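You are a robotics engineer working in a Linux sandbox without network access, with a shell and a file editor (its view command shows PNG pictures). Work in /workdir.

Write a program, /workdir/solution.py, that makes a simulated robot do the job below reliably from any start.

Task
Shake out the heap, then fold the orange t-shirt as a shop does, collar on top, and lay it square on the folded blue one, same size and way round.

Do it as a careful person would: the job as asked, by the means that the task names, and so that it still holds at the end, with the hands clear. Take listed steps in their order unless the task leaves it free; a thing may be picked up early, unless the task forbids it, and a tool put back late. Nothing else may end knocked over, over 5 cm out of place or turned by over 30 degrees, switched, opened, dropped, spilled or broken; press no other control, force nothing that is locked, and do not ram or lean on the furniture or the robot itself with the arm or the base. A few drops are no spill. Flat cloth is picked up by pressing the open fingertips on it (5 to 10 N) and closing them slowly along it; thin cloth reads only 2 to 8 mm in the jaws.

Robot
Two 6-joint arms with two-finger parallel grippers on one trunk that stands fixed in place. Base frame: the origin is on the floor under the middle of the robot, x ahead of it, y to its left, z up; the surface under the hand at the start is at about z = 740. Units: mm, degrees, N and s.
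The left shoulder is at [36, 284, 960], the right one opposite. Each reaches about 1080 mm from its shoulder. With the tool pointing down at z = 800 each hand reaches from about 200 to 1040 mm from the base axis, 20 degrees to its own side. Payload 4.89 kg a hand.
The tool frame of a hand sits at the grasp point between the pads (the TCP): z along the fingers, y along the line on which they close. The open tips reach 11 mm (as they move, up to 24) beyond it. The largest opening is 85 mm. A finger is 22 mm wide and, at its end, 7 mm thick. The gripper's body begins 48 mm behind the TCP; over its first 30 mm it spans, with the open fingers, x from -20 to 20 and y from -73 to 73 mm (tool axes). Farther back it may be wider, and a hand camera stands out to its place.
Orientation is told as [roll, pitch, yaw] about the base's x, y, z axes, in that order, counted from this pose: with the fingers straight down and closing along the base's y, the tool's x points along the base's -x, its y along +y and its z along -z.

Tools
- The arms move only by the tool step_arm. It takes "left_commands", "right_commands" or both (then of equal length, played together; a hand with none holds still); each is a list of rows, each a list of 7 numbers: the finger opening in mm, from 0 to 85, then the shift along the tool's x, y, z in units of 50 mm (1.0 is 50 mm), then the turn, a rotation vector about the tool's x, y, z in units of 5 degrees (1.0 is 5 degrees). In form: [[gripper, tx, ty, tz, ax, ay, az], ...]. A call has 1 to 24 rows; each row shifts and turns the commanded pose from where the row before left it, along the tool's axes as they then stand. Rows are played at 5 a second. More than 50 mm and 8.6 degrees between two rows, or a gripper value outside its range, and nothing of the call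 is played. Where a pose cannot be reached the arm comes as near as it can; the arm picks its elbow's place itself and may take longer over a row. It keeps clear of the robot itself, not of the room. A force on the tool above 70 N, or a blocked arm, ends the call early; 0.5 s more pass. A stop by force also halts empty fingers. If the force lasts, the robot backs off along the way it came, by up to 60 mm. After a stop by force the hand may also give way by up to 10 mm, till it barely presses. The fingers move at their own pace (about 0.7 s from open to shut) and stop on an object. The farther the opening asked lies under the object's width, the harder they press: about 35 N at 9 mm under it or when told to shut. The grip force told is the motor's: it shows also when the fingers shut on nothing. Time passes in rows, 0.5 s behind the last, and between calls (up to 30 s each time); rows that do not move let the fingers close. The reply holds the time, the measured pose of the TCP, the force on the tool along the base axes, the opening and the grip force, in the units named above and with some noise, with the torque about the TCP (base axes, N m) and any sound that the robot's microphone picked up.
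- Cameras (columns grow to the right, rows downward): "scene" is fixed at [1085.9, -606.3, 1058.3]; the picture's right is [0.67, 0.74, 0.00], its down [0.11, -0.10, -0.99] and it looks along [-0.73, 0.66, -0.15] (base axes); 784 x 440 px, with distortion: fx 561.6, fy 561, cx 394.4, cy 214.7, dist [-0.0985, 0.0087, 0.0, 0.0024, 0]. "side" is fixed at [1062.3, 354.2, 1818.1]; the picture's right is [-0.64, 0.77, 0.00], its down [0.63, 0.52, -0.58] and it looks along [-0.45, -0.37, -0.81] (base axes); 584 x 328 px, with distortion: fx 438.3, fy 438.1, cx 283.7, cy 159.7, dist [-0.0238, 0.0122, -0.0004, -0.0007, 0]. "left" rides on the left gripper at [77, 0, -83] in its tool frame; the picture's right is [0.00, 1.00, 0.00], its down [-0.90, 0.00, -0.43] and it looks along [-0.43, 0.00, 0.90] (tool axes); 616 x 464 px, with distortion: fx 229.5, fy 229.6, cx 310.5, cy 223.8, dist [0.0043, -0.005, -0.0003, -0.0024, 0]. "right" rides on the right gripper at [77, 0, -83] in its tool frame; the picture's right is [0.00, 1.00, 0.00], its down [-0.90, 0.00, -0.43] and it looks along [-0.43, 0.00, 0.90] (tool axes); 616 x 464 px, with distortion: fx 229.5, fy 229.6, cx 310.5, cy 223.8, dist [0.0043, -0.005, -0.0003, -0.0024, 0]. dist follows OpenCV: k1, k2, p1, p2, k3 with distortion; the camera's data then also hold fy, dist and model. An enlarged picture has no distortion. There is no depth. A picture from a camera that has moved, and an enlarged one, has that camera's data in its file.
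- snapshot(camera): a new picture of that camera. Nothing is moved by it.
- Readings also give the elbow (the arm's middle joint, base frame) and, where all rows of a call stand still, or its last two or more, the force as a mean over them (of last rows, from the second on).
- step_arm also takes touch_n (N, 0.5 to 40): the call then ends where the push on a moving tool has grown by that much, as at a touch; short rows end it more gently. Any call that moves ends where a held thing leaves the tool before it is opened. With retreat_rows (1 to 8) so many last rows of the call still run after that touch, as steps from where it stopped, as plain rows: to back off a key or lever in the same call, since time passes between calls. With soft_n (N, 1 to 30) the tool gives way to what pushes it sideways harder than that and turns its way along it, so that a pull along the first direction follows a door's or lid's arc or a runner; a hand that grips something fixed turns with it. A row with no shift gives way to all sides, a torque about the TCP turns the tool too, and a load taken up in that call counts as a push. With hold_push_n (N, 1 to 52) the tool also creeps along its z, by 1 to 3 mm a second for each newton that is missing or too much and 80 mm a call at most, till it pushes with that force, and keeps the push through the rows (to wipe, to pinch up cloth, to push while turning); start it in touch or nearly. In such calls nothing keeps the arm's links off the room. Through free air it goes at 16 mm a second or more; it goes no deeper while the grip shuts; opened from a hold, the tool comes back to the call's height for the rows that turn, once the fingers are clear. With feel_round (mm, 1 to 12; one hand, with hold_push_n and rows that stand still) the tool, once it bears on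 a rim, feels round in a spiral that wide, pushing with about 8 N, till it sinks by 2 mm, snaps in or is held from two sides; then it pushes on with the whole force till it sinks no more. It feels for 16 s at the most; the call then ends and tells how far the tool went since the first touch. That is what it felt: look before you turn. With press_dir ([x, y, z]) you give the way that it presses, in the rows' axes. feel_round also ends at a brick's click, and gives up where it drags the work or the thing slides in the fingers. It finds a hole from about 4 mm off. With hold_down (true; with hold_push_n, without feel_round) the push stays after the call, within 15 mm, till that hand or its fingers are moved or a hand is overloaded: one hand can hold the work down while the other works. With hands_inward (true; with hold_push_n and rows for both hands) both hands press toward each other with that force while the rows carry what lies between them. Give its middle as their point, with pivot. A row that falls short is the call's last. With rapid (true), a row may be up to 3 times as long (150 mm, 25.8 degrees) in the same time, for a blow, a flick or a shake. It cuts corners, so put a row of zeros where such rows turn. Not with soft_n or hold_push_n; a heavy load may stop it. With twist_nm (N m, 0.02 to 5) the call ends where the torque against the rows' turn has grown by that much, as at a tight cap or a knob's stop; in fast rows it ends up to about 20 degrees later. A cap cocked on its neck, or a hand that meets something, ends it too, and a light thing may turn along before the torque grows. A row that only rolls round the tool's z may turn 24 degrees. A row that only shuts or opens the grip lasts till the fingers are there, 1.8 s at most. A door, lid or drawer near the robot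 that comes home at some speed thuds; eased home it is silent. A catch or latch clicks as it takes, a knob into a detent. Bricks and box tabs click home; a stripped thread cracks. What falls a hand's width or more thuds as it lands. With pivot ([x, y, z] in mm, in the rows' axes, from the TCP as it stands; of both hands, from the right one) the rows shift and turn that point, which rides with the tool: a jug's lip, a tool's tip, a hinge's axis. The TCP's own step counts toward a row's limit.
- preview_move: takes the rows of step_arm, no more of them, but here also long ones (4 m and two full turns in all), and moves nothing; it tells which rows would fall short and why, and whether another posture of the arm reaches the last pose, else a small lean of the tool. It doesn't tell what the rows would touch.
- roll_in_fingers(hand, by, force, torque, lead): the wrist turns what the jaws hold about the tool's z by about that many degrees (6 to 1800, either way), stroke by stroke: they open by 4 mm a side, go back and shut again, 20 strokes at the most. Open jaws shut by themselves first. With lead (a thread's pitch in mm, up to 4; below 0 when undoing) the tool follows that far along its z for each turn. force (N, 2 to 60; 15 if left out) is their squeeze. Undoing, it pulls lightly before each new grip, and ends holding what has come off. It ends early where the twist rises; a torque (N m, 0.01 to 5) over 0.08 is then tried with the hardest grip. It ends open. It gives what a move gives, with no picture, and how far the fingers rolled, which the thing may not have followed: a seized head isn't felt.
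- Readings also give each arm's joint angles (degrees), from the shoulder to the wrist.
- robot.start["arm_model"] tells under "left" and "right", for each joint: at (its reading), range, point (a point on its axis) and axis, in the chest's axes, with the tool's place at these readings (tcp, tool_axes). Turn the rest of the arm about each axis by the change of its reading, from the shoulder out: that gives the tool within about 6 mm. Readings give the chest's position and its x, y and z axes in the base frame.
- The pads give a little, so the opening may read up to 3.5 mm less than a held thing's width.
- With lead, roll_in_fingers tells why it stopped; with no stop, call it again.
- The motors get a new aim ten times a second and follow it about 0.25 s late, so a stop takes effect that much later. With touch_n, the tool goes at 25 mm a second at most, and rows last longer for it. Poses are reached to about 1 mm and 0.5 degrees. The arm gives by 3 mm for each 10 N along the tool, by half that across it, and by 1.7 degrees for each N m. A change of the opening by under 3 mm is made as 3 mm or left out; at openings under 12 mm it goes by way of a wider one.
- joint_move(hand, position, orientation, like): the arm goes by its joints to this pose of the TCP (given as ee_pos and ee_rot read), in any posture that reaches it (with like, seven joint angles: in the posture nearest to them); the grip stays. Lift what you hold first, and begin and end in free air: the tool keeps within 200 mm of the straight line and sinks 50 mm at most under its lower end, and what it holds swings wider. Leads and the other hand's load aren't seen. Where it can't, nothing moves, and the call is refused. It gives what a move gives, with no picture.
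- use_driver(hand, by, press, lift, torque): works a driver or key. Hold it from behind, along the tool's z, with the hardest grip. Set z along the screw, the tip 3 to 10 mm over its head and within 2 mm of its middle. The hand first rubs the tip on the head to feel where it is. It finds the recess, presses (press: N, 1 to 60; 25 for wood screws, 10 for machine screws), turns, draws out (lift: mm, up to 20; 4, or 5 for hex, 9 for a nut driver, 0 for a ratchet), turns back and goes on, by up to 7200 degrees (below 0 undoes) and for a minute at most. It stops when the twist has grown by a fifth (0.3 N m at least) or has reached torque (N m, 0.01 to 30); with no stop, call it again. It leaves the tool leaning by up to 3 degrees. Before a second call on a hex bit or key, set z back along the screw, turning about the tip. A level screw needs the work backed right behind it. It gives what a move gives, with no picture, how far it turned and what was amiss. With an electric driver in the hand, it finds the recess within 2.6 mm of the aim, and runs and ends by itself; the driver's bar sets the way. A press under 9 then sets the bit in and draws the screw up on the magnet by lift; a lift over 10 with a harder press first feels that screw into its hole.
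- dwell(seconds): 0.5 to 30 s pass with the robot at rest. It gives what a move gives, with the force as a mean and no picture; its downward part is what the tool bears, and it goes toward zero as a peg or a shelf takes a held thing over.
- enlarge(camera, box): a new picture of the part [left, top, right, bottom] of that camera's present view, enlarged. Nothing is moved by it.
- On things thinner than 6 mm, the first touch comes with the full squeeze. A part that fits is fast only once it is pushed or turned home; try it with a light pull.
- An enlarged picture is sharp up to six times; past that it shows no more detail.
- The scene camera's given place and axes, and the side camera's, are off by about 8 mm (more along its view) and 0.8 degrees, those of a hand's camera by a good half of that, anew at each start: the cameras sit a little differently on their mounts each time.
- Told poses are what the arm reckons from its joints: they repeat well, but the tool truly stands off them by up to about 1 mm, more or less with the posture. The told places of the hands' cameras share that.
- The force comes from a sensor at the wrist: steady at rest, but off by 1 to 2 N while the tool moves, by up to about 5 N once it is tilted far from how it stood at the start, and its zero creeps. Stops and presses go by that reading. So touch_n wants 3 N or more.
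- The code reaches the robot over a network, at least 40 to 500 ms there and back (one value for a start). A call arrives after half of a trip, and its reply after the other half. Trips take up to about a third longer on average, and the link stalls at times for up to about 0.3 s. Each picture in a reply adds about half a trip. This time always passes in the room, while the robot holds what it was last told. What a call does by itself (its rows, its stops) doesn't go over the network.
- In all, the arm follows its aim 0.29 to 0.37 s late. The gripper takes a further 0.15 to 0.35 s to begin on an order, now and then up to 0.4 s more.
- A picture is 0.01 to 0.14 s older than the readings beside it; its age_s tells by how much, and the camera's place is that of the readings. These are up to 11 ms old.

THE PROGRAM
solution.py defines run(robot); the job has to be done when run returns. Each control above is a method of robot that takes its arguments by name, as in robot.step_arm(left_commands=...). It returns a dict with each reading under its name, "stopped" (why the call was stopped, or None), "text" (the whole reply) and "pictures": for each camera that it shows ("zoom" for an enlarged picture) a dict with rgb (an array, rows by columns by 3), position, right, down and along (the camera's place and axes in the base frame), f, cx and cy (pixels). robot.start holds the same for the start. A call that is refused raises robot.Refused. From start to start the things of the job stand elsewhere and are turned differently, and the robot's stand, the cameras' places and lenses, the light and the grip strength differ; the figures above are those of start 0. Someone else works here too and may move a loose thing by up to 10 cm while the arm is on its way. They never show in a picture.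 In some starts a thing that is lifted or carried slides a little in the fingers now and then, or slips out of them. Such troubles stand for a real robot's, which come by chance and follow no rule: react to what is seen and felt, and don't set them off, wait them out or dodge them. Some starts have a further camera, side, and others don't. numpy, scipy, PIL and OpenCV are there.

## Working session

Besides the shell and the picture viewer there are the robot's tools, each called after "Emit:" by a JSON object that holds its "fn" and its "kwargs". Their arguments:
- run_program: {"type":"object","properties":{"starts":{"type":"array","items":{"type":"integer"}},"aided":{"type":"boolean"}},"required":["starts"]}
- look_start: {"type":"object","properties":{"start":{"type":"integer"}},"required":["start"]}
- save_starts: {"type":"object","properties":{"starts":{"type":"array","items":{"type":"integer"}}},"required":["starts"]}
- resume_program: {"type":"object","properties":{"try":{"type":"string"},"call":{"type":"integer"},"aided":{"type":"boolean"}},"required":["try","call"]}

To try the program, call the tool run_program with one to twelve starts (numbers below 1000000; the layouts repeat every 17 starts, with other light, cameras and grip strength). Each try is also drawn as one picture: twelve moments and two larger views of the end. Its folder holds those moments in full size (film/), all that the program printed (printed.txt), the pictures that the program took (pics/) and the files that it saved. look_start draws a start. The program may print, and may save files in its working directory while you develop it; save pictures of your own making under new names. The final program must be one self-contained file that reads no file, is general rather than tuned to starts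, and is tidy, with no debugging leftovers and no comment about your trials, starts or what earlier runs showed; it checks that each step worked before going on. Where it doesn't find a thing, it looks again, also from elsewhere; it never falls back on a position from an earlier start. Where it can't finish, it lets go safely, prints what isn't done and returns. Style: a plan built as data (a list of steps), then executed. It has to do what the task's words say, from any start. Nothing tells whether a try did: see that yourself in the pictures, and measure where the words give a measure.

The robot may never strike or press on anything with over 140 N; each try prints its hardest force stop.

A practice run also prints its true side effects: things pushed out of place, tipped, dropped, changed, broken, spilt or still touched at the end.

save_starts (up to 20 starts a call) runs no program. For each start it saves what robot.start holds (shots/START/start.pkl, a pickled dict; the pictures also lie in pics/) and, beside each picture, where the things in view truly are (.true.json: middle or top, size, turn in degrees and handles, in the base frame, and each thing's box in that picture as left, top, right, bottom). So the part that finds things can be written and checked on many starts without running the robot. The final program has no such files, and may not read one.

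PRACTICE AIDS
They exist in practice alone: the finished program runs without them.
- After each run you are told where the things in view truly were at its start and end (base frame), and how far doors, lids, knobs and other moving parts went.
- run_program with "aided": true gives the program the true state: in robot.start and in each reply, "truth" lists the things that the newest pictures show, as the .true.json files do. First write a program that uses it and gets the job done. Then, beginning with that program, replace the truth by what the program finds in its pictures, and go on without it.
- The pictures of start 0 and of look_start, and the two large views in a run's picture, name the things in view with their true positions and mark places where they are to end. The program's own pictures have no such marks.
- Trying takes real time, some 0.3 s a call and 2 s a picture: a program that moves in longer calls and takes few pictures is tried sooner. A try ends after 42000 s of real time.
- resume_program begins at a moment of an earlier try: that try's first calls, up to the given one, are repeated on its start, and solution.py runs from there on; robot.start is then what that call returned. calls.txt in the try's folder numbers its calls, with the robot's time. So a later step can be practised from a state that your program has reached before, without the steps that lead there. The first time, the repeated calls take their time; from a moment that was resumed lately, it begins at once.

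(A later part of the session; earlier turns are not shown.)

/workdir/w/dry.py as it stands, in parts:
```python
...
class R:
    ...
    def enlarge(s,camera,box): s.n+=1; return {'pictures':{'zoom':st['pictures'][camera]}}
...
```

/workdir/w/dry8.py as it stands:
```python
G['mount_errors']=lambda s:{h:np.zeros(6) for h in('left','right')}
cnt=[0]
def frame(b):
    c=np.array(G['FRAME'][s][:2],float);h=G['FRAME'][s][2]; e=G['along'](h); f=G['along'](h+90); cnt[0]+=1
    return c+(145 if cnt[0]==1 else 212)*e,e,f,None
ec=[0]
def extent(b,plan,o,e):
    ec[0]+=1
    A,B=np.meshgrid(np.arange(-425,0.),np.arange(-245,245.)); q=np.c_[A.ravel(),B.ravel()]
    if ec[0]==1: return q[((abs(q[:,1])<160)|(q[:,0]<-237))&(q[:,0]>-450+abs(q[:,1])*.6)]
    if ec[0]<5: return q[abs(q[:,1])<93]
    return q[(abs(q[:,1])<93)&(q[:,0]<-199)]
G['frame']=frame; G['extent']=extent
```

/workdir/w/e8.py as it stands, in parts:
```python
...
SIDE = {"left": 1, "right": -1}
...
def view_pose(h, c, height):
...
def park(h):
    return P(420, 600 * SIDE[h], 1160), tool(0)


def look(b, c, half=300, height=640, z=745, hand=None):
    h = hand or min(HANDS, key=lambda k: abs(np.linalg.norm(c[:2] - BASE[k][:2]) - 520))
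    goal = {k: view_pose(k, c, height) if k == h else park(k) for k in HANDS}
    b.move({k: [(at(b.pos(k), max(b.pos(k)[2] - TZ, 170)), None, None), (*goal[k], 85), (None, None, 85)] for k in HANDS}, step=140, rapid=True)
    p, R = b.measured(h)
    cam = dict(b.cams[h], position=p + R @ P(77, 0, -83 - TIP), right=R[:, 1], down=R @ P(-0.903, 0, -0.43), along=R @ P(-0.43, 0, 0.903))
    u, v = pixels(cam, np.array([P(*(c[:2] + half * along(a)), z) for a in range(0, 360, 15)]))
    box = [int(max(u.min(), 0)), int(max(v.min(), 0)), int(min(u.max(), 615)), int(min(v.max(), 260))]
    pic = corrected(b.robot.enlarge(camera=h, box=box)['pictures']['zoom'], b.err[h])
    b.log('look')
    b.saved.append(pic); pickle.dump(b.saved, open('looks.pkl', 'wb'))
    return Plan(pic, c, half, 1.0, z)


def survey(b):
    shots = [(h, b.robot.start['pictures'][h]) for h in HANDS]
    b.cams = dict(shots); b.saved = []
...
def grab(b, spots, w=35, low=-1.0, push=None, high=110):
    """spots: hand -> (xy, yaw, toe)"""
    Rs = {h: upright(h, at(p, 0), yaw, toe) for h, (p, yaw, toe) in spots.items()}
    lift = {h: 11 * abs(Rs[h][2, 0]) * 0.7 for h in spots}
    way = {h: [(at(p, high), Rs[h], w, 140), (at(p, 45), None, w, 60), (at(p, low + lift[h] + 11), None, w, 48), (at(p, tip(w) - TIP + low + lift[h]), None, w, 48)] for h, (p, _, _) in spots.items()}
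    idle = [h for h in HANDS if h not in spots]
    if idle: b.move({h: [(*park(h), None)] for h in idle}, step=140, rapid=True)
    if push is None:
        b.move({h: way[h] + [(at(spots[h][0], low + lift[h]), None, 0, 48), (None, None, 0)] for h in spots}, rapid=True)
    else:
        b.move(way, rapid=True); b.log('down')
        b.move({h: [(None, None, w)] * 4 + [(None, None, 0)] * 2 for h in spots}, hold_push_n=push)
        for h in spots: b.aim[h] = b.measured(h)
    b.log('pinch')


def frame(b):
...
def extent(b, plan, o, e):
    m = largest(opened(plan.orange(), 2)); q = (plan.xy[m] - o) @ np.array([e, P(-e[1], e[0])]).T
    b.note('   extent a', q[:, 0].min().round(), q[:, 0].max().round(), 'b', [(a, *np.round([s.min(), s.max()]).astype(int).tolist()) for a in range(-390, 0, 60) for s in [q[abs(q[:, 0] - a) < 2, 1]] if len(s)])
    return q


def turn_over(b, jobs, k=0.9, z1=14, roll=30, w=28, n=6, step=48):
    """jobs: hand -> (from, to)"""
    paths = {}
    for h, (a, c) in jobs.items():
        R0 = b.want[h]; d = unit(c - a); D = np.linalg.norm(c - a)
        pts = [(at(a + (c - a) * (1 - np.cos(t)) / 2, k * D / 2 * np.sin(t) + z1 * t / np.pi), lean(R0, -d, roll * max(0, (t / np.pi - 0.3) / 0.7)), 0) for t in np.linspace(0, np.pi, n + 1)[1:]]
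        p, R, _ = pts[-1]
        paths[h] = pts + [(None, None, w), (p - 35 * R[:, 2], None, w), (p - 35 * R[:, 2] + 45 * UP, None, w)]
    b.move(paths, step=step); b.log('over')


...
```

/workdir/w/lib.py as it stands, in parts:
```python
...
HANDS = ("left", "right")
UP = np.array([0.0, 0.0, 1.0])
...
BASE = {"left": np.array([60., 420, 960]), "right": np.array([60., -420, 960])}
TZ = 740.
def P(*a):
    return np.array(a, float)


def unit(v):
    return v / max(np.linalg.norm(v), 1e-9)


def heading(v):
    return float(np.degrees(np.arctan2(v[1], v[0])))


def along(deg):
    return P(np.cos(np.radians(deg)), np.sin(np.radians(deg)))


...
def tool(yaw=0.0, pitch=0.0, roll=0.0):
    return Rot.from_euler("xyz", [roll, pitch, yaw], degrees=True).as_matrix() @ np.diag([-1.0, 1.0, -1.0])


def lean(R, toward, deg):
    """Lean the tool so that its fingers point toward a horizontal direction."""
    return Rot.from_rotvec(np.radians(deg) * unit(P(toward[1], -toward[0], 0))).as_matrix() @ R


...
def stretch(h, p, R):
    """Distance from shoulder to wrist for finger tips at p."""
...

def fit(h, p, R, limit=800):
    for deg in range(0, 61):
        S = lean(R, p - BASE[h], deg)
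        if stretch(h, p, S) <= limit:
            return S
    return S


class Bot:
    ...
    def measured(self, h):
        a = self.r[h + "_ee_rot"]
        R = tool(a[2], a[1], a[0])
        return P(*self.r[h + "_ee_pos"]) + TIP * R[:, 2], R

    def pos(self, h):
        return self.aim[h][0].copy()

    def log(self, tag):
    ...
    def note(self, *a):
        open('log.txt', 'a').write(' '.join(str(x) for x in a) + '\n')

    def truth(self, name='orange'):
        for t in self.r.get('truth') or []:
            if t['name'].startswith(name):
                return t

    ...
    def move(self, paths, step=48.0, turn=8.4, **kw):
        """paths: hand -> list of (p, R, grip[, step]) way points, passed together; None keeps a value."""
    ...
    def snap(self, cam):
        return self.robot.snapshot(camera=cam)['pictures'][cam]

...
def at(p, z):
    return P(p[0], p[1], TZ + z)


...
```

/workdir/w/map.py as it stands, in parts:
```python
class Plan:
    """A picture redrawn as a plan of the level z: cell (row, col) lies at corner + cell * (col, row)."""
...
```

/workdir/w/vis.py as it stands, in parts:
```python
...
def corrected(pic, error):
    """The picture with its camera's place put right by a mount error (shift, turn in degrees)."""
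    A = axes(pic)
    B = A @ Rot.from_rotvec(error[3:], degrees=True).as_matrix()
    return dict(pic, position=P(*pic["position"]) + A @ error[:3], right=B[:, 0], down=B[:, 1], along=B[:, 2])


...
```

```bash
cd /workdir; cat runs/009*/log.txt | sed "s/the arm would meet the robot's body/BODY/g; s/short by//g" | cut -c1-330
```

```text
[a] wall 4 t 1.7 
    l [561, 190, 1040] [0, -20, -90] F [-1, 0, 0] w 85.3 0.1    r [560, 10, 1040] [0, -20, 90] F [0, 0, 0] w 85.3 0.1
{'stopped': None, 'text': 'every row is in reach', 'every row is in reach': '', 'pictures': {}}
[270. 245.] 0 25 ['-10:g64:ok', "0:g64:l BODY;  5.0 mm", "10:g64:l BODY;  48.0 m", "20:g64:l BODY;  84.0 m", "30:g64:l BODY;  115.0 "]
[270. 245.] 12 12 ['-10:g64:ok', "0:g64:l BODY;  19.0 m", "10:g64:l BODY;  60.0 m", "20:g54:l BODY;  94.0 m", "30:g43:l BODY;  124.0 "]
[270. 245.] 25 0 ['-10:g64:ok', "0:g64:l BODY;  23.0 m", "10:g41:l BODY;  63.0 m", "20:g-42:l BODY;  97.0 m", "30:g-59:l BODY;  127.0 |r the arm would meet the other arm;  9.0 mm an"]
[270. 245.] 40 -10 ['-10:g68:ok', "0:g38:l BODY;  37.0 m", "10:g-10:l BODY;  62.0 m", "20:g-86:l BODY;  88.0 m|r the arm would meet the other arm;  20.0 mm a", "30:g-74:l BODY;  119.0 |r the arm would meet the other arm;  40.0 mm a"]
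[270. 245.] -15 40 ['-10:g60:ok', '0:g60:ok', "10:g60:l BODY;  16.0 m", "20:g60:l BODY;  56.0 m", "30:g60:l BODY;  91.0 m"]
[270. 245.] 0 10 ['-10:g45:ok', "0:g45:l BODY;  5.0 mm", "10:g45:l BODY;  48.0 m", "20:g45:l BODY;  84.0 m", "30:g45:l BODY;  115.0 "]
[293. 245.] 0 25 ['-10:g64:ok', '0:g64:ok', "10:g64:l BODY;  32.0 m", "20:g64:l BODY;  69.0 m", "30:g64:l BODY;  101.0 "]
[293. 245.] 12 12 ['-10:g64:ok', '0:g64:ok', "10:g64:l BODY;  46.0 m", "20:g64:l BODY;  80.0 m", "30:g51:l BODY;  110.0 "]
[293. 245.] 25 0 ['-10:g64:ok', "0:g64:l BODY;  6.0 mm", "10:g62:l BODY;  49.0 m", "20:g9:l BODY;  83.0 m", "30:g-41:l BODY;  114.0 "]
[293. 245.] 40 -10 ['-10:g68:ok', '0:g61:ok', "10:g18:l BODY;  39.0 m", "20:g-36:l BODY;  75.0 m|r the arm would meet the other arm;  8.0 mm an", "30:g-73:l BODY;  106.0 |r the arm would meet the other arm;  30.0 mm a"]
[293. 245.] -15 40 ['-10:g60:ok', '0:g60:ok', '10:g60:ok', "20:g60:l BODY;  41.0 m", "30:g60:l BODY;  75.0 m"]
[293. 245.] 0 10 ['-10:g45:ok', '0:g45:ok', "10:g45:l BODY;  32.0 m", "20:g45:l BODY;  70.0 m", "30:g45:l BODY;  101.0 "]
[327. 182.] 0 25 ['-10:g64:ok', '0:g64:ok', '10:g64:ok', "20:g64:l BODY;  19.0 m", "30:g64:l BODY;  55.0 m"]
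[327. 182.] 12 12 ['-10:g64:ok', '0:g64:ok', "10:g64:l BODY;  7.0 mm", "20:g64:l BODY;  45.0 m", "30:g64:l BODY;  77.0 m"]
[327. 182.] 25 0 ['-10:g64:ok', '0:g64:ok', "10:g64:l BODY;  25.0 m", "20:g64:l BODY;  59.0 m", "30:g64:l BODY;  88.0 m"]
[327. 182.] 40 -10 ['-10:g68:ok', '0:g68:ok', "10:g68:l BODY;  29.0 m", "20:g61:l BODY;  63.0 m", "30:g29:l BODY;  91.0 m"]
[327. 182.] -15 40 ['-10:g60:ok', '0:g60:ok', '10:g60:ok', '20:g60:ok', '30:g60:ok']
[327. 182.] 0 10 ['-10:g45:ok', '0:g45:ok', '10:g45:ok', "20:g45:l BODY;  19.0 m", "30:g45:l BODY;  55.0 m"]
[372. 242.] 0 25 ['-10:g64:ok', '0:g64:ok', '10:g64:ok', "20:g64:l BODY;  15.0 m", "30:g64:l BODY;  50.0 m"]
[372. 242.] 12 12 ['-10:g64:ok', '0:g64:ok', '10:g64:ok', "20:g64:l BODY;  29.0 m", "30:g64:l BODY;  63.0 m"]
[372. 242.] 25 0 ['-10:g64:ok', '0:g64:ok', '10:g64:ok', "20:g64:l BODY;  33.0 m", "30:g50:l BODY;  66.0 m"]
[372. 242.] 40 -10 ['-10:g68:ok', '0:g68:ok', '10:g68:ok', "20:g50:l BODY;  18.0 m", "30:g17:l BODY;  59.0 m"]
[372. 242.] -15 40 ['-10:g60:ok', '0:g60:ok', '10:g60:ok', '20:g60:ok', "30:g60:l BODY;  20.0 m"]
[372. 242.] 0 10 ['-10:g45:ok', '0:g45:ok', '10:g45:ok', "20:g45:l BODY;  14.0 m", "30:g45:l BODY;  50.0 m"]
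[313.  95.] 0 25 ['-10:g64:ok', '0:g64:ok', '10:g64:ok', '20:g64:ok', '30:g64:ok']
[313.  95.] 12 12 ['-10:g64:ok', '0:g64:ok', '10:g64:ok', "20:g64:l BODY;  9.0 mm", "30:g64:l BODY;  50.0 m"]
[313.  95.] 25 0 ['-10:g64:ok', '0:g64:ok', "10:g64:l BODY;  9.0 mm", "20:g64:l BODY;  47.0 m", "30:g64:l BODY;  77.0 m"]
[313.  95.] 40 -10 ['-10:g68:ok', "0:g68:l BODY;  3.0 mm", "10:g68:l BODY;  39.0 m", "20:g68:l BODY;  67.0 m", "30:g68:l BODY;  92.0 m"]
[313.  95.] -15 40 ['-10:g60:ok', '0:g60:ok', '10:g60:ok', '20:g60:ok', '30:g60:ok']
[313.  95.] 0 10 ['-10:g45:ok', '0:g45:ok', '10:g45:ok', '20:g45:ok', '30:g45:ok']
[367. -54.] 0 25 ['-10:g64:ok', '0:g64:ok', '10:g64:ok', '20:g64:ok', '30:g64:ok']
[367. -54.] 12 12 ['-10:g64:ok', '0:g64:ok', '10:g64:ok', '20:g64:ok', '30:g64:ok']
[367. -54.] 25 0 ['-10:g64:ok', '0:g64:ok', '10:g64:ok', '20:g64:ok', '30:g64:ok']
[367. -54.] 40 -10 ['-10:g68:ok', '0:g68:ok', '10:g68:ok', '20:g68:ok', '30:g68:ok']
[367. -54.] -15 40 ['-10:g60:ok', '0:g60:ok', '10:g60:ok', "20:g60:r BODY;  11.0 m", "30:g60:r BODY;  29.0 m"]
[367. -54.] 0 10 ['-10:g45:ok', '0:g45:ok', '10:g45:ok', '20:g45:ok', '30:g45:ok']
[b] wall 134 t 38.2 
    l [813, 165, 1041] [0, 0, -134] F [-1, 0, -1] w 85.3 0.1    r [687, 35, 1040] [0, -30, 46] F [-1, 0, 0] w 85.3 0.1
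0 50 814 every row is in reach
0 56 808 every row is in reach
0 62 806 every row is in reach
0 68 809 every row is in reach
10 50 824 right hand would fall short: row 1 (row 1: joint 3 at its end (1 is at the shoulder);  6.0 mm and 0.0 degrees; no clear posture reaches the last pose from here)
10 56 818 every row is in reach
10 62 816 every row is in reach
10 68 819 every row is in reach
15 50 829 right hand would fall short: row 1 (row 1: joint 3 at its end (1 is at the shoulder);  13.0 mm and 0.0 degrees; no clear posture reaches the last pose from here)
15 56 823 right hand would fall short: row 1 (row 1: joint 3 at its end (1 is at the shoulder);  5.0 mm and 0.0 degrees; no clear posture reaches the last pose from here)
15 62 821 every row is in reach
15 68 824 right hand would fall short: row 1 (row 1: joint 3 at its end (1 is at the shoulder);  5.0 mm and 0.0 degrees; no clear posture reaches the last pose from here)
20 50 834 right hand would fall short: row 1 (row 1: joint 3 at its end (1 is at the shoulder);  20.0 mm and 1.0 degrees; no clear posture reaches the last pose from here)
20 56 828 right hand would fall short: row 1 (row 1: joint 3 at its end (1 is at the shoulder);  11.0 mm and 1.0 degrees; no clear posture reaches the last pose from here)
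20 62 826 right hand would fall short: row 1 (row 1: joint 3 at its end (1 is at the shoulder);  8.0 mm and 1.0 degrees; no clear posture reaches the last pose from here)
20 68 828 right hand would fall short: row 1 (row 1: joint 3 at its end (1 is at the shoulder);  11.0 mm and 1.0 degrees; no clear posture reaches the last pose from here)
25 50 839 right hand would fall short: row 1 (row 1: joint 3 at its end (1 is at the shoulder);  27.0 mm and 1.0 degrees; no clear posture reaches the last pose from here)
25 56 833 right hand would fall short: row 1 (row 1: joint 3 at its end (1 is at the shoulder);  18.0 mm and 1.0 degrees; no clear posture reaches the last pose from here)
25 62 831 right hand would fall short: row 1 (row 1: joint 3 at its end (1 is at the shoulder);  14.0 mm and 1.0 degrees; no clear posture reaches the last pose from here)
25 68 833 right hand would fall short: row 1 (row 1: joint 3 at its end (1 is at the shoulder);  16.0 mm and 1.0 degrees; no clear posture reaches the last pose from here)
30 50 844 right hand would fall short: row 1 (row 1: joint 3 at its end (1 is at the shoulder);  33.0 mm and 1.0 degrees; no clear posture reaches the last pose from here)
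30 56 838 right hand would fall short: row 1 (row 1: joint 3 at its end (1 is at the shoulder);  24.0 mm and 1.0 degrees; no clear posture reaches the last pose from here)
30 62 836 right hand would fall short: row 1 (row 1: joint 3 at its end (1 is at the shoulder);  20.0 mm and 1.0 degrees; no clear posture reaches the last pose from here)
30 68 838 right hand would fall short: row 1 (row 1: joint 3 at its end (1 is at the shoulder);  22.0 mm and 2.0 degrees; no clear posture reaches the last pose from here)
```

```bash
cd /workdir; python3 - <<'E'
s=open('w/e8.py').read()
head=s[:s.index('def turn_over')]
head=head.replace('''def look(b, c, half=300, height=640, z=745, hand=None):
    h = hand or min(HANDS, key=lambda k: abs(np.linalg.norm(c[:2] - BASE[k][:2]) - 520))
    goal = {k: view_pose(k, c, height) if k == h else park(k) for k in HANDS}
    b.move({k: [(at(b.pos(k), max(b.pos(k)[2] - TZ, 170)), None, None), (*goal[k], 85), (None, None, 85)] for k in HANDS}, step=140, rapid=True)
    p, R = b.measured(h)
''','''def look(b, c, half=300, height=640, z=745, hand=None):
    h = hand or min(HANDS, key=lambda k: abs(np.linalg.norm(c[:2] - BASE[k][:2]) - 520))
    goal = {k: view_pose(k, c, height) if k == h else park(k) for k in HANDS}
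    p, R = goal[h]
    b.move({k: [(at(b.pos(k), max(b.pos(k)[2] - TZ, 170)), None, None), (goal[k][0] + 0.2 * height * R[:, 1], goal[k][1], 85), (None, None, 85)] for k in HANDS}, step=140, rapid=True)
    second = shoot(b, h, c, half, z)
    b.move({h: [(p, R, 85), (None, None, 85)]}, step=140, rapid=True)
    pic = shoot(b, h, c, half, z)
    b.log('look')
    b.saved.append(dict(pic, second=second)); pickle.dump(b.saved, open('looks.pkl', 'wb'))
    return Plan(pic, c, half, 1.0, z)


def shoot(b, h, c, half, z):
    p, R = b.measured(h)
''').replace('''    pic = corrected(b.robot.enlarge(camera=h, box=box)['pictures']['zoom'], b.err[h])
    b.log('look')
    b.saved.append(pic); pickle.dump(b.saved, open('looks.pkl', 'wb'))
    return Plan(pic, c, half, 1.0, z)
''','''    return corrected(b.robot.enlarge(camera=h, box=box)['pictures']['zoom'], b.err[h])
''').replace('''        b.move({h: [(None, None, w)] * 4 + [(None, None, 0)] * 2 for h in spots}, hold_push_n=push)
        for h in spots: b.aim[h] = b.measured(h)
''','''        b.move({h: [(None, None, w)] * 5 for h in spots}, hold_push_n=push); b.log('held')
        for h in spots: b.aim[h] = (b.measured(h)[0] + 0.3 * push * b.aim[h][1][:, 2], b.aim[h][1])
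        b.move({h: [(None, None, 0)] * 2 for h in spots})
''')
open('w/common.py','w').write(head)
E
cat > w/e10.py <<'E'

def turn_over(b, jobs, k=0.9, z1=14, roll=30, w=28, n=6, wipe=0, step=48):
    """jobs: hand -> (from, to)"""
    paths = {}
    for h, (a, c) in jobs.items():
        R0 = b.want[h]; d = unit(c - a); D = np.linalg.norm(c - a); z = z1[h] if isinstance(z1, dict) else z1
        pts = [(at(a + (c - a) * (1 - np.cos(t)) / 2, k * D / 2 * np.sin(t) + z * t / np.pi), lean(R0, -d, roll * max(0, (t / np.pi - 0.3) / 0.7)), 0) for t in np.linspace(0, np.pi, n + 1)[1:]]
        p, R, _ = pts[-1]
        if wipe:
            S = lean(R0, -d, roll / 3)
            paths[h] = pts + [(None, None, w), (at(c + 15 * d, z - 2), S, w), (at(c + wipe * d, z - 3), S, w), (at(c + wipe * d, z + 60), S, w)]
        else:
            paths[h] = pts + [(None, None, w), (p - 35 * R[:, 2], None, w), (p - 35 * R[:, 2] + 45 * UP, None, w)]
    b.move(paths, step=step); b.log('over')


PILE = {0: (786, 262, -45), 7: (837, 290, -43), 3: (474, 240, -1), 10: (395, 245, 1), 16: (877, 389, -44), 2: (429, 191, 5)}
FRAME = {0: (560, -110, 55), 7: (570, -85, 55), 3: (590, -140, 45), 10: (540, -130, 50), 16: (600, -20, 45), 2: (560, -160, 45)}
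#        w inset u roll z1 open wipe
SIDEV = {0: (28, 13, 22, 30, 14, 28, 0), 7: (30, 6, 22, 40, 18, 34, 0), 3: (28, 13, 22, 30, 14, 22, 40),
         10: (30, 6, 22, 30, 14, 22, 40), 16: (28, 10, 22, 52, 30, 45, 0), 2: (24, 6, 45, 45, 22, 36, 0)}
HEMV = {0: (34, 8, 20, 30, 28, 0), 7: (34, 4, 30, 30, 36, 0), 3: (34, 12, 20, 28, 24, 45), 10: (34, 6, 20, 28, 24, 45), 16: (34, 8, 40, 40, 45, 0), 2: (28, 5, 25, 30, 36, 0)}


def run(robot):
    b = Bot(robot)
    c0 = b.truth()['centre']
    key = {(742, -9): 0, (768, -96): 7, (626, -50): 3, (556, -78): 10, (790, 21): 16, (621, -122): 2}[(round(c0[0]), round(c0[1]))]
    survey(b)
    look(b, P(*c0[:2]), 200, 420)
    c, h = P(*FRAME[key][:2]), FRAME[key][2]
    e, f = along(h), along(h + 90)
    oc = np.array(b.truth()['own_corners'])[:, :2]
    l, r = oc[3], oc[2]; a = heading(r - l)
    if key in (7, 10, 2): l = l + 9 * along(a + 180 + 35)
    grab(b, {'left': (l, a, 0), 'right': (r, a + 180, 0)}, high=150, w=35 if key not in (7, 10, 2) else 28)

    def go(*w, **kw):
        return b.move({k: [(at(c + q[0] * e + s * q[2] * f, q[1]), lean(tool(h - 90 * s), e, q[4] if len(q) > 4 else 0), q[3] if len(q) > 3 else 0) for q in w] for k, s in SIDE.items()}, **kw)
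    X, H = 60, 205
    go((X, 400, 195), step=80, rapid=True)
    go((X, 450, H), (X, 340, H), (X, 340, H), (X, 450, H), (X, 450, H), (X, 340, H), (X, 340, H), (X, 420, H), step=140, rapid=True); b.log('shake')
    x0 = -170 if key not in (0, 16) else -110
    go((x0 + 280, 330, H), (x0 + 100, 120, H), (x0, 12, H), (x0, 12, H, 45), (x0, 60, H + 20, 45)); b.log('lay')
    look(b, c)
    o, e1, f1, oc = frame(b)
    grab(b, {k: (o - 12 * e1 + s * 139 * f1, heading(e1) - 90 * s, 0) for k, s in SIDE.items()}, w=28)
    H = 139
    end = [(200, 4, H), (200, 4, H, 30), (204, 60, H, 30)]
    if key in (3, 7):
        go((-60, 200, H), (-170, 330, H), (90, 100, H), *end)
    elif key in (10, 2):
        go((-40, 180, H), (-150, 270, H), (-10, 200, H), (130, 70, H), *end)
    else:
        go((-30, 230, H), (-200, 410, H), (-240, 410, H), (90, 100, H), *end)
    b.log('lay2')
    plan = look(b, c)
    o, e, f, oc = frame(b); q = extent(b, plan, o, e); h = heading(e)
    F = 92
    w, inset, u0, roll, z1, wo, wipe = SIDEV[key]
    for s in (-1, 1):
        vmax = (s * q[:, 1])[q[:, 0] < -200].max()
        band = q[(s * q[:, 1] > vmax - 20) & (q[:, 0] < -200)]
        us = -band[:, 0].mean(); vs = (s * q[abs(q[:, 0] + us) < 10, 1]).max() - inset - 4
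        vh = (s * q[abs(q[:, 0] + u0) < 10, 1]).max() - inset
        b.note('   sleeve', vmax, vs, us, vh)
        def land(u, v): return o - u * e + s * v * f, o - u * e + s * (2 * F + 20 - v) * f
        jobs = {'left': land(u0, vh), 'right': land(us, vs)}
        grab(b, {'left': (jobs['left'][0], h + 180, 0), 'right': (jobs['right'][0], h, 0)}, w=w)
        turn_over(b, jobs, roll=roll, z1={'left': z1, 'right': z1 + (2 if s < 0 else 10)}, w=wo, wipe=wipe)
        plan = look(b, c); frame(b); q = extent(b, plan, o, e)
    a0, a1 = q[:, 0].min(), np.percentile(q[:, 0], 99.5)
    sel = q[q[:, 0] > a1 - 60, 1]; mid = (sel.min() + sel.max()) / 2
    L = 228
    fold = a0 + L
    w, inset, roll, z1, wo, wipe = HEMV[key]
    ag = {s: q[abs(q[:, 1] - mid - s * 62) < 10, 0].max() - inset for s in (1, -1)}
    jobs = {k: (o + ag[s] * e + (mid + s * 62) * f, o + (2 * fold - ag[s] + 38) * e + (mid + s * 62) * f) for k, s in SIDE.items()}
    grab(b, {k: (jobs[k][0], h - 90 * s, 14) for k, s in SIDE.items()}, w=w, low=0.0)
    turn_over(b, jobs, k=0.85, z1=z1, n=8, roll=roll, w=wo, wipe=wipe)
    plan = look(b, o + (a0 + L / 2) * e, 220, 480, 755); frame(b); q = extent(b, plan, o, e)
    a1 = np.percentile(q[:, 0], 99.5)
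    sel = q[q[:, 0] > a1 - 60, 1]; mid = (sel.min() + sel.max()) / 2
    g = o + (a1 - 13) * e + mid * f
    pc, ph = P(*PILE[key][:2]), PILE[key][2]; d = along(ph); df = along(ph + 90)
    toe = {'left': {10: -8, 2: 0}.get(key, 0), 'right': {16: 35, 7: 30, 10: 30}.get(key, 22)}
    Y = 64
    grab(b, {k: (g + s * Y * f, h - 90 * s, toe[k]) for k, s in SIDE.items()}, w=50, low=3.0)
    def W(p, z, hd, roll=0, w=0):
        out = {}
        for k, s in SIDE.items():
            q = at(p + s * Y * along(hd + 90), z)
            Rs = [lean(lean(tool(hd - 90 * s), along(hd - 90 * s), t), along(hd), roll * (k == 'left' or key not in (16, 7))) for t in range(toe[k], 64)]
            ok = [R for R in Rs if stretch(k, q, R) < 806]
            out[k] = (q, ok[0] if ok and k == 'right' else Rs[0] if k == 'left' else Rs[-1], w)
        return out
    def run_(*ws, **kw): b.move({k: [w[k] for w in ws] for k in SIDE}, **kw)
    run_(W(g - 40 * e, 110, h), W(g - 130 * e, 210, h), W(g - 150 * e, 270, h)); b.log('lifted')
    T = {10: 0, 2: 10, 3: 10, 0: 25, 7: 15, 16: 0}[key]
    off = -25 * df if key == 16 else 0
    run_(W((g - 150 * e + pc + 150 * d) / 2, 290, (h + ph) / 2), W(pc + 160 * d + off, 290, ph), W(pc + 160 * d + off, 235, ph), W(pc + 20 * d, 190, ph, T)); b.log('over'); b.snap('scene')
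    end = pc - 104 * d
    z = {10: 62, 2: 62, 3: 70, 0: 66, 7: 62, 16: 66}[key]
    run_(W(pc - 60 * d, 110, ph, T), W(end, z, ph, T), W(end, z, ph, T, 36), W(end - 18 * d, z + 14, ph, T, 36), W(end - 18 * d, 150, ph, T, 36)); b.log('laid')
    plan = look(b, pc, 220, 450, 805); frame(b); extent(b, plan, pc - 114 * d, -d)
    b.snap('scene'); b.snap('side')
E
sed -i 's/limit=800/limit=808/' w/lib.py
cat w/lib.py w/vis.py w/map.py w/common.py w/e10.py > solution.py; sed -i 's/stt>803/stt>812 or min(G["stretch"](h,*tp[h]) for h in tp)<165/' w/dry.py; for s in 0 7 3 10 16 2; do echo == $s; python3 w/dry.py $s w/dry8.py | head -20; done
```

```text
== 0
done 83.19999999999999 57
== 7
done 83.0 57
== 3
done 83.59999999999998 57
== 10
done 81.89999999999998 56
== 16
done 83.0 57
== 2
done 81.1 56
```

Emit:
{"fn": "run_program", "kwargs": {"starts": [0,7,3,10,16,2], "aided": true}}

```text
start 0: the program ran to its end; ended at 104 s after 57 calls; force stops 0; side effects: none; picture: runs/010_start0/film.png
truly, at the start (base frame, mm): orange t-shirt middle [742.0, -9.0, 772.0], its own corners (two of the hem, then the upper outer ends) [[685.0, 46.0, 741.0], [740.0, -2.0, 741.0], [703.0, -113.0, 741.0], [761.0, 83.0, 741.0]], the middle of its top edge [782.0, -86.0, 745.0], 21% lying open; folded blue t-shirt middle [786.0, 262.0, 779.0], turned -135.0 degrees; folded white t-shirt middle [795.0, 257.0, 758.0], turned -138.0 degrees; wicker mat middle [793.0, 262.0, 744.0], turned -137.0 degrees
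truly, at the end (base frame, mm): orange t-shirt middle [771.0, 273.0, 801.0], its own corners (two of the hem, then the upper outer ends) [[895.0, 272.0, 794.0], [790.0, 175.0, 796.0], [788.0, 249.0, 812.0], [802.0, 278.0, 802.0]], the middle of its top edge [856.0, 186.0, 791.0], 31% lying open; folded blue t-shirt middle [786.0, 262.0, 779.0], turned -135.0 degrees; folded white t-shirt middle [795.0, 257.0, 758.0], turned -138.0 degrees; wicker mat middle [793.0, 262.0, 744.0], turned -137.0 degrees

start 7: the program ran to its end; ended at 121 s after 57 calls; force stops 0; side effects: none; picture: runs/010_start7/film.png
truly, at the start (base frame, mm): orange t-shirt middle [768.0, -96.0, 772.0], its own corners (two of the hem, then the upper outer ends) [[712.0, -41.0, 741.0], [766.0, -89.0, 741.0], [728.0, -199.0, 741.0], [788.0, -4.0, 741.0]], the middle of its top edge [808.0, -174.0, 745.0], 21% lying open; folded blue t-shirt middle [837.0, 290.0, 779.0], turned -133.0 degrees; folded white t-shirt middle [848.0, 287.0, 758.0], turned -135.0 degrees; wicker mat middle [844.0, 290.0, 744.0], turned -134.0 degrees
truly, at the end (base frame, mm): orange t-shirt middle [822.0, 303.0, 801.0], its own corners (two of the hem, then the upper outer ends) [[954.0, 317.0, 793.0], [834.0, 216.0, 804.0], [867.0, 295.0, 800.0], [832.0, 249.0, 795.0]], the middle of its top edge [903.0, 210.0, 791.0], 32% lying open; folded blue t-shirt middle [837.0, 290.0, 779.0], turned -133.0 degrees; folded white t-shirt middle [848.0, 287.0, 758.0], turned -135.0 degrees; wicker mat middle [844.0, 290.0, 744.0], turned -134.0 degrees

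start 3: the program ran to its end; ended at 122 s after 57 calls; force stops 0; side effects: none; picture: runs/010_start3/film.png
truly, at the start (base frame, mm): orange t-shirt middle [626.0, -50.0, 772.0], its own corners (two of the hem, then the upper outer ends) [[547.0, -45.0, 741.0], [620.0, -46.0, 741.0], [663.0, -154.0, 741.0], [581.0, 33.0, 741.0]], the middle of its top edge [707.0, -83.0, 745.0], 20% lying open; folded blue t-shirt middle [474.0, 240.0, 779.0], turned -91.0 degrees; folded white t-shirt middle [484.0, 242.0, 758.0], turned -94.0 degrees; wicker mat middle [479.0, 244.0, 744.0], turned -92.0 degrees; coffee mill crank middle [970.0, 496.0, 1023.0], turned to -0.0 degrees (shut 0.0, open 360.0)
truly, at the end (base frame, mm): orange t-shirt middle [449.0, 243.0, 802.0], its own corners (two of the hem, then the upper outer ends) [[527.0, 298.0, 802.0], [533.0, 173.0, 796.0], [481.0, 273.0, 810.0], [481.0, 224.0, 798.0]], the middle of its top edge [575.0, 240.0, 791.0], 31% lying open; folded blue t-shirt middle [474.0, 240.0, 779.0], turned -91.0 degrees; folded white t-shirt middle [484.0, 242.0, 758.0], turned -94.0 degrees; wicker mat middle [479.0, 244.0, 744.0], turned -92.0 degrees
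truly, parts that move: coffee mill crank turns from 0 (shut) to 360 (open) degrees: -0 at the start, -0 to -0 on the way, -0 at the end

start 10: the program ran to its end; ended at 114 s after 56 calls; force stops 0; side effects: none; picture: runs/010_start10/film.png
truly, at the start (base frame, mm): orange t-shirt middle [556.0, -78.0, 772.0], its own corners (two of the hem, then the upper outer ends) [[477.0, -65.0, 741.0], [550.0, -73.0, 741.0], [583.0, -185.0, 741.0], [518.0, 9.0, 741.0]], the middle of its top edge [633.0, -117.0, 745.0], 21% lying open; folded blue t-shirt middle [395.0, 245.0, 779.0], turned -89.0 degrees; folded white t-shirt middle [405.0, 249.0, 758.0], turned -91.0 degrees; wicker mat middle [400.0, 250.0, 744.0], turned -90.0 degrees; coffee mill crank middle [870.0, 496.0, 1023.0], turned to -0.0 degrees (shut 0.0, open 360.0)
truly, at the end (base frame, mm): orange t-shirt middle [368.0, 244.0, 799.0], its own corners (two of the hem, then the upper outer ends) [[446.0, 352.0, 787.0], [452.0, 161.0, 796.0], [388.0, 267.0, 798.0], [412.0, 220.0, 797.0]], the middle of its top edge [493.0, 236.0, 791.0], 33% lying open; folded blue t-shirt middle [395.0, 245.0, 779.0], turned -89.0 degrees; folded white t-shirt middle [405.0, 249.0, 758.0], turned -91.0 degrees; wicker mat middle [400.0, 250.0, 744.0], turned -90.0 degrees
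truly, parts that move: coffee mill crank turns from 0 (shut) to 360 (open) degrees: -0 at the start, -0 to -0 on the way, -0 at the end

start 16: the program ran to its end; ended at 112 s after 57 calls; force stops 0; side effects: none; picture: runs/010_start16/film.png
truly, at the start (base frame, mm): orange t-shirt middle [790.0, 21.0, 772.0], its own corners (two of the hem, then the upper outer ends) [[728.0, 70.0, 741.0], [787.0, 28.0, 741.0], [761.0, -86.0, 741.0], [800.0, 115.0, 741.0]], the middle of its top edge [837.0, -52.0, 745.0], 21% lying open; folded blue t-shirt middle [877.0, 389.0, 779.0], turned -134.0 degrees; folded white t-shirt middle [887.0, 385.0, 758.0], turned -136.0 degrees; wicker mat middle [884.0, 389.0, 744.0], turned -135.0 degrees
truly, at the end (base frame, mm): orange t-shirt middle [864.0, 406.0, 803.0], its own corners (two of the hem, then the upper outer ends) [[989.0, 416.0, 790.0], [868.0, 294.0, 795.0], [906.0, 412.0, 808.0], [894.0, 368.0, 802.0]], the middle of its top edge [946.0, 318.0, 791.0], 30% lying open; folded blue t-shirt middle [877.0, 389.0, 779.0], turned -134.0 degrees; folded white t-shirt middle [887.0, 385.0, 758.0], turned -136.0 degrees; wicker mat middle [884.0, 389.0, 744.0], turned -135.0 degrees

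start 2: the program ran to its end; ended at 115 s after 56 calls; force stops 0; side effects: none; picture: runs/010_start2/film.png
truly, at the start (base frame, mm): orange t-shirt middle [621.0, -122.0, 772.0], its own corners (two of the hem, then the upper outer ends) [[542.0, -116.0, 741.0], [615.0, -118.0, 741.0], [656.0, -227.0, 741.0], [578.0, -38.0, 741.0]], the middle of its top edge [701.0, -156.0, 745.0], 21% lying open; folded blue t-shirt middle [429.0, 191.0, 779.0], turned -85.0 degrees; folded white t-shirt middle [441.0, 198.0, 758.0], turned -87.0 degrees; wicker mat middle [434.0, 196.0, 744.0], turned -86.0 degrees
truly, at the end (base frame, mm): orange t-shirt middle [396.0, 194.0, 799.0], its own corners (two of the hem, then the upper outer ends) [[469.0, 305.0, 787.0], [455.0, 101.0, 750.0], [414.0, 217.0, 806.0], [450.0, 167.0, 795.0]], the middle of its top edge [524.0, 209.0, 791.0], 34% lying open; folded blue t-shirt middle [429.0, 191.0, 779.0], turned -85.0 degrees; folded white t-shirt middle [441.0, 198.0, 758.0], turned -87.0 degrees; wicker mat middle [434.0, 196.0, 744.0], turned -86.0 degrees
truly, parts that move: coffee mill crank turns from 0 (shut) to 360 (open) degrees: -0 at the start, -0 to -0 on the way, -0 at the end
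```

```bash
cd /workdir; python3 w/looks.py 010 300 2 7 520; grep -A2 '!!' runs/010*/log.txt | cut -c1-300; for s in 0 2 3 7 10 16; do echo $s $(grep -A2 '^\[look' runs/010_start$s/log.txt | grep '^    T' | sed 's/.*top //' | tr '\n' ' '); done
```

```text
0 851.0 772.0 774.0 778.0 783.0 783.0 822.0
2 851.0 779.0 774.0 778.0 777.0 797.0 823.0
3 851.0 771.0 769.0 775.0 778.0 774.0 825.0
7 851.0 773.0 764.0 778.0 785.0 776.0 822.0
10 851.0 774.0 770.0 773.0 773.0 784.0 821.0
16 851.0 777.0 769.0 783.0 795.0 782.0 826.0
```

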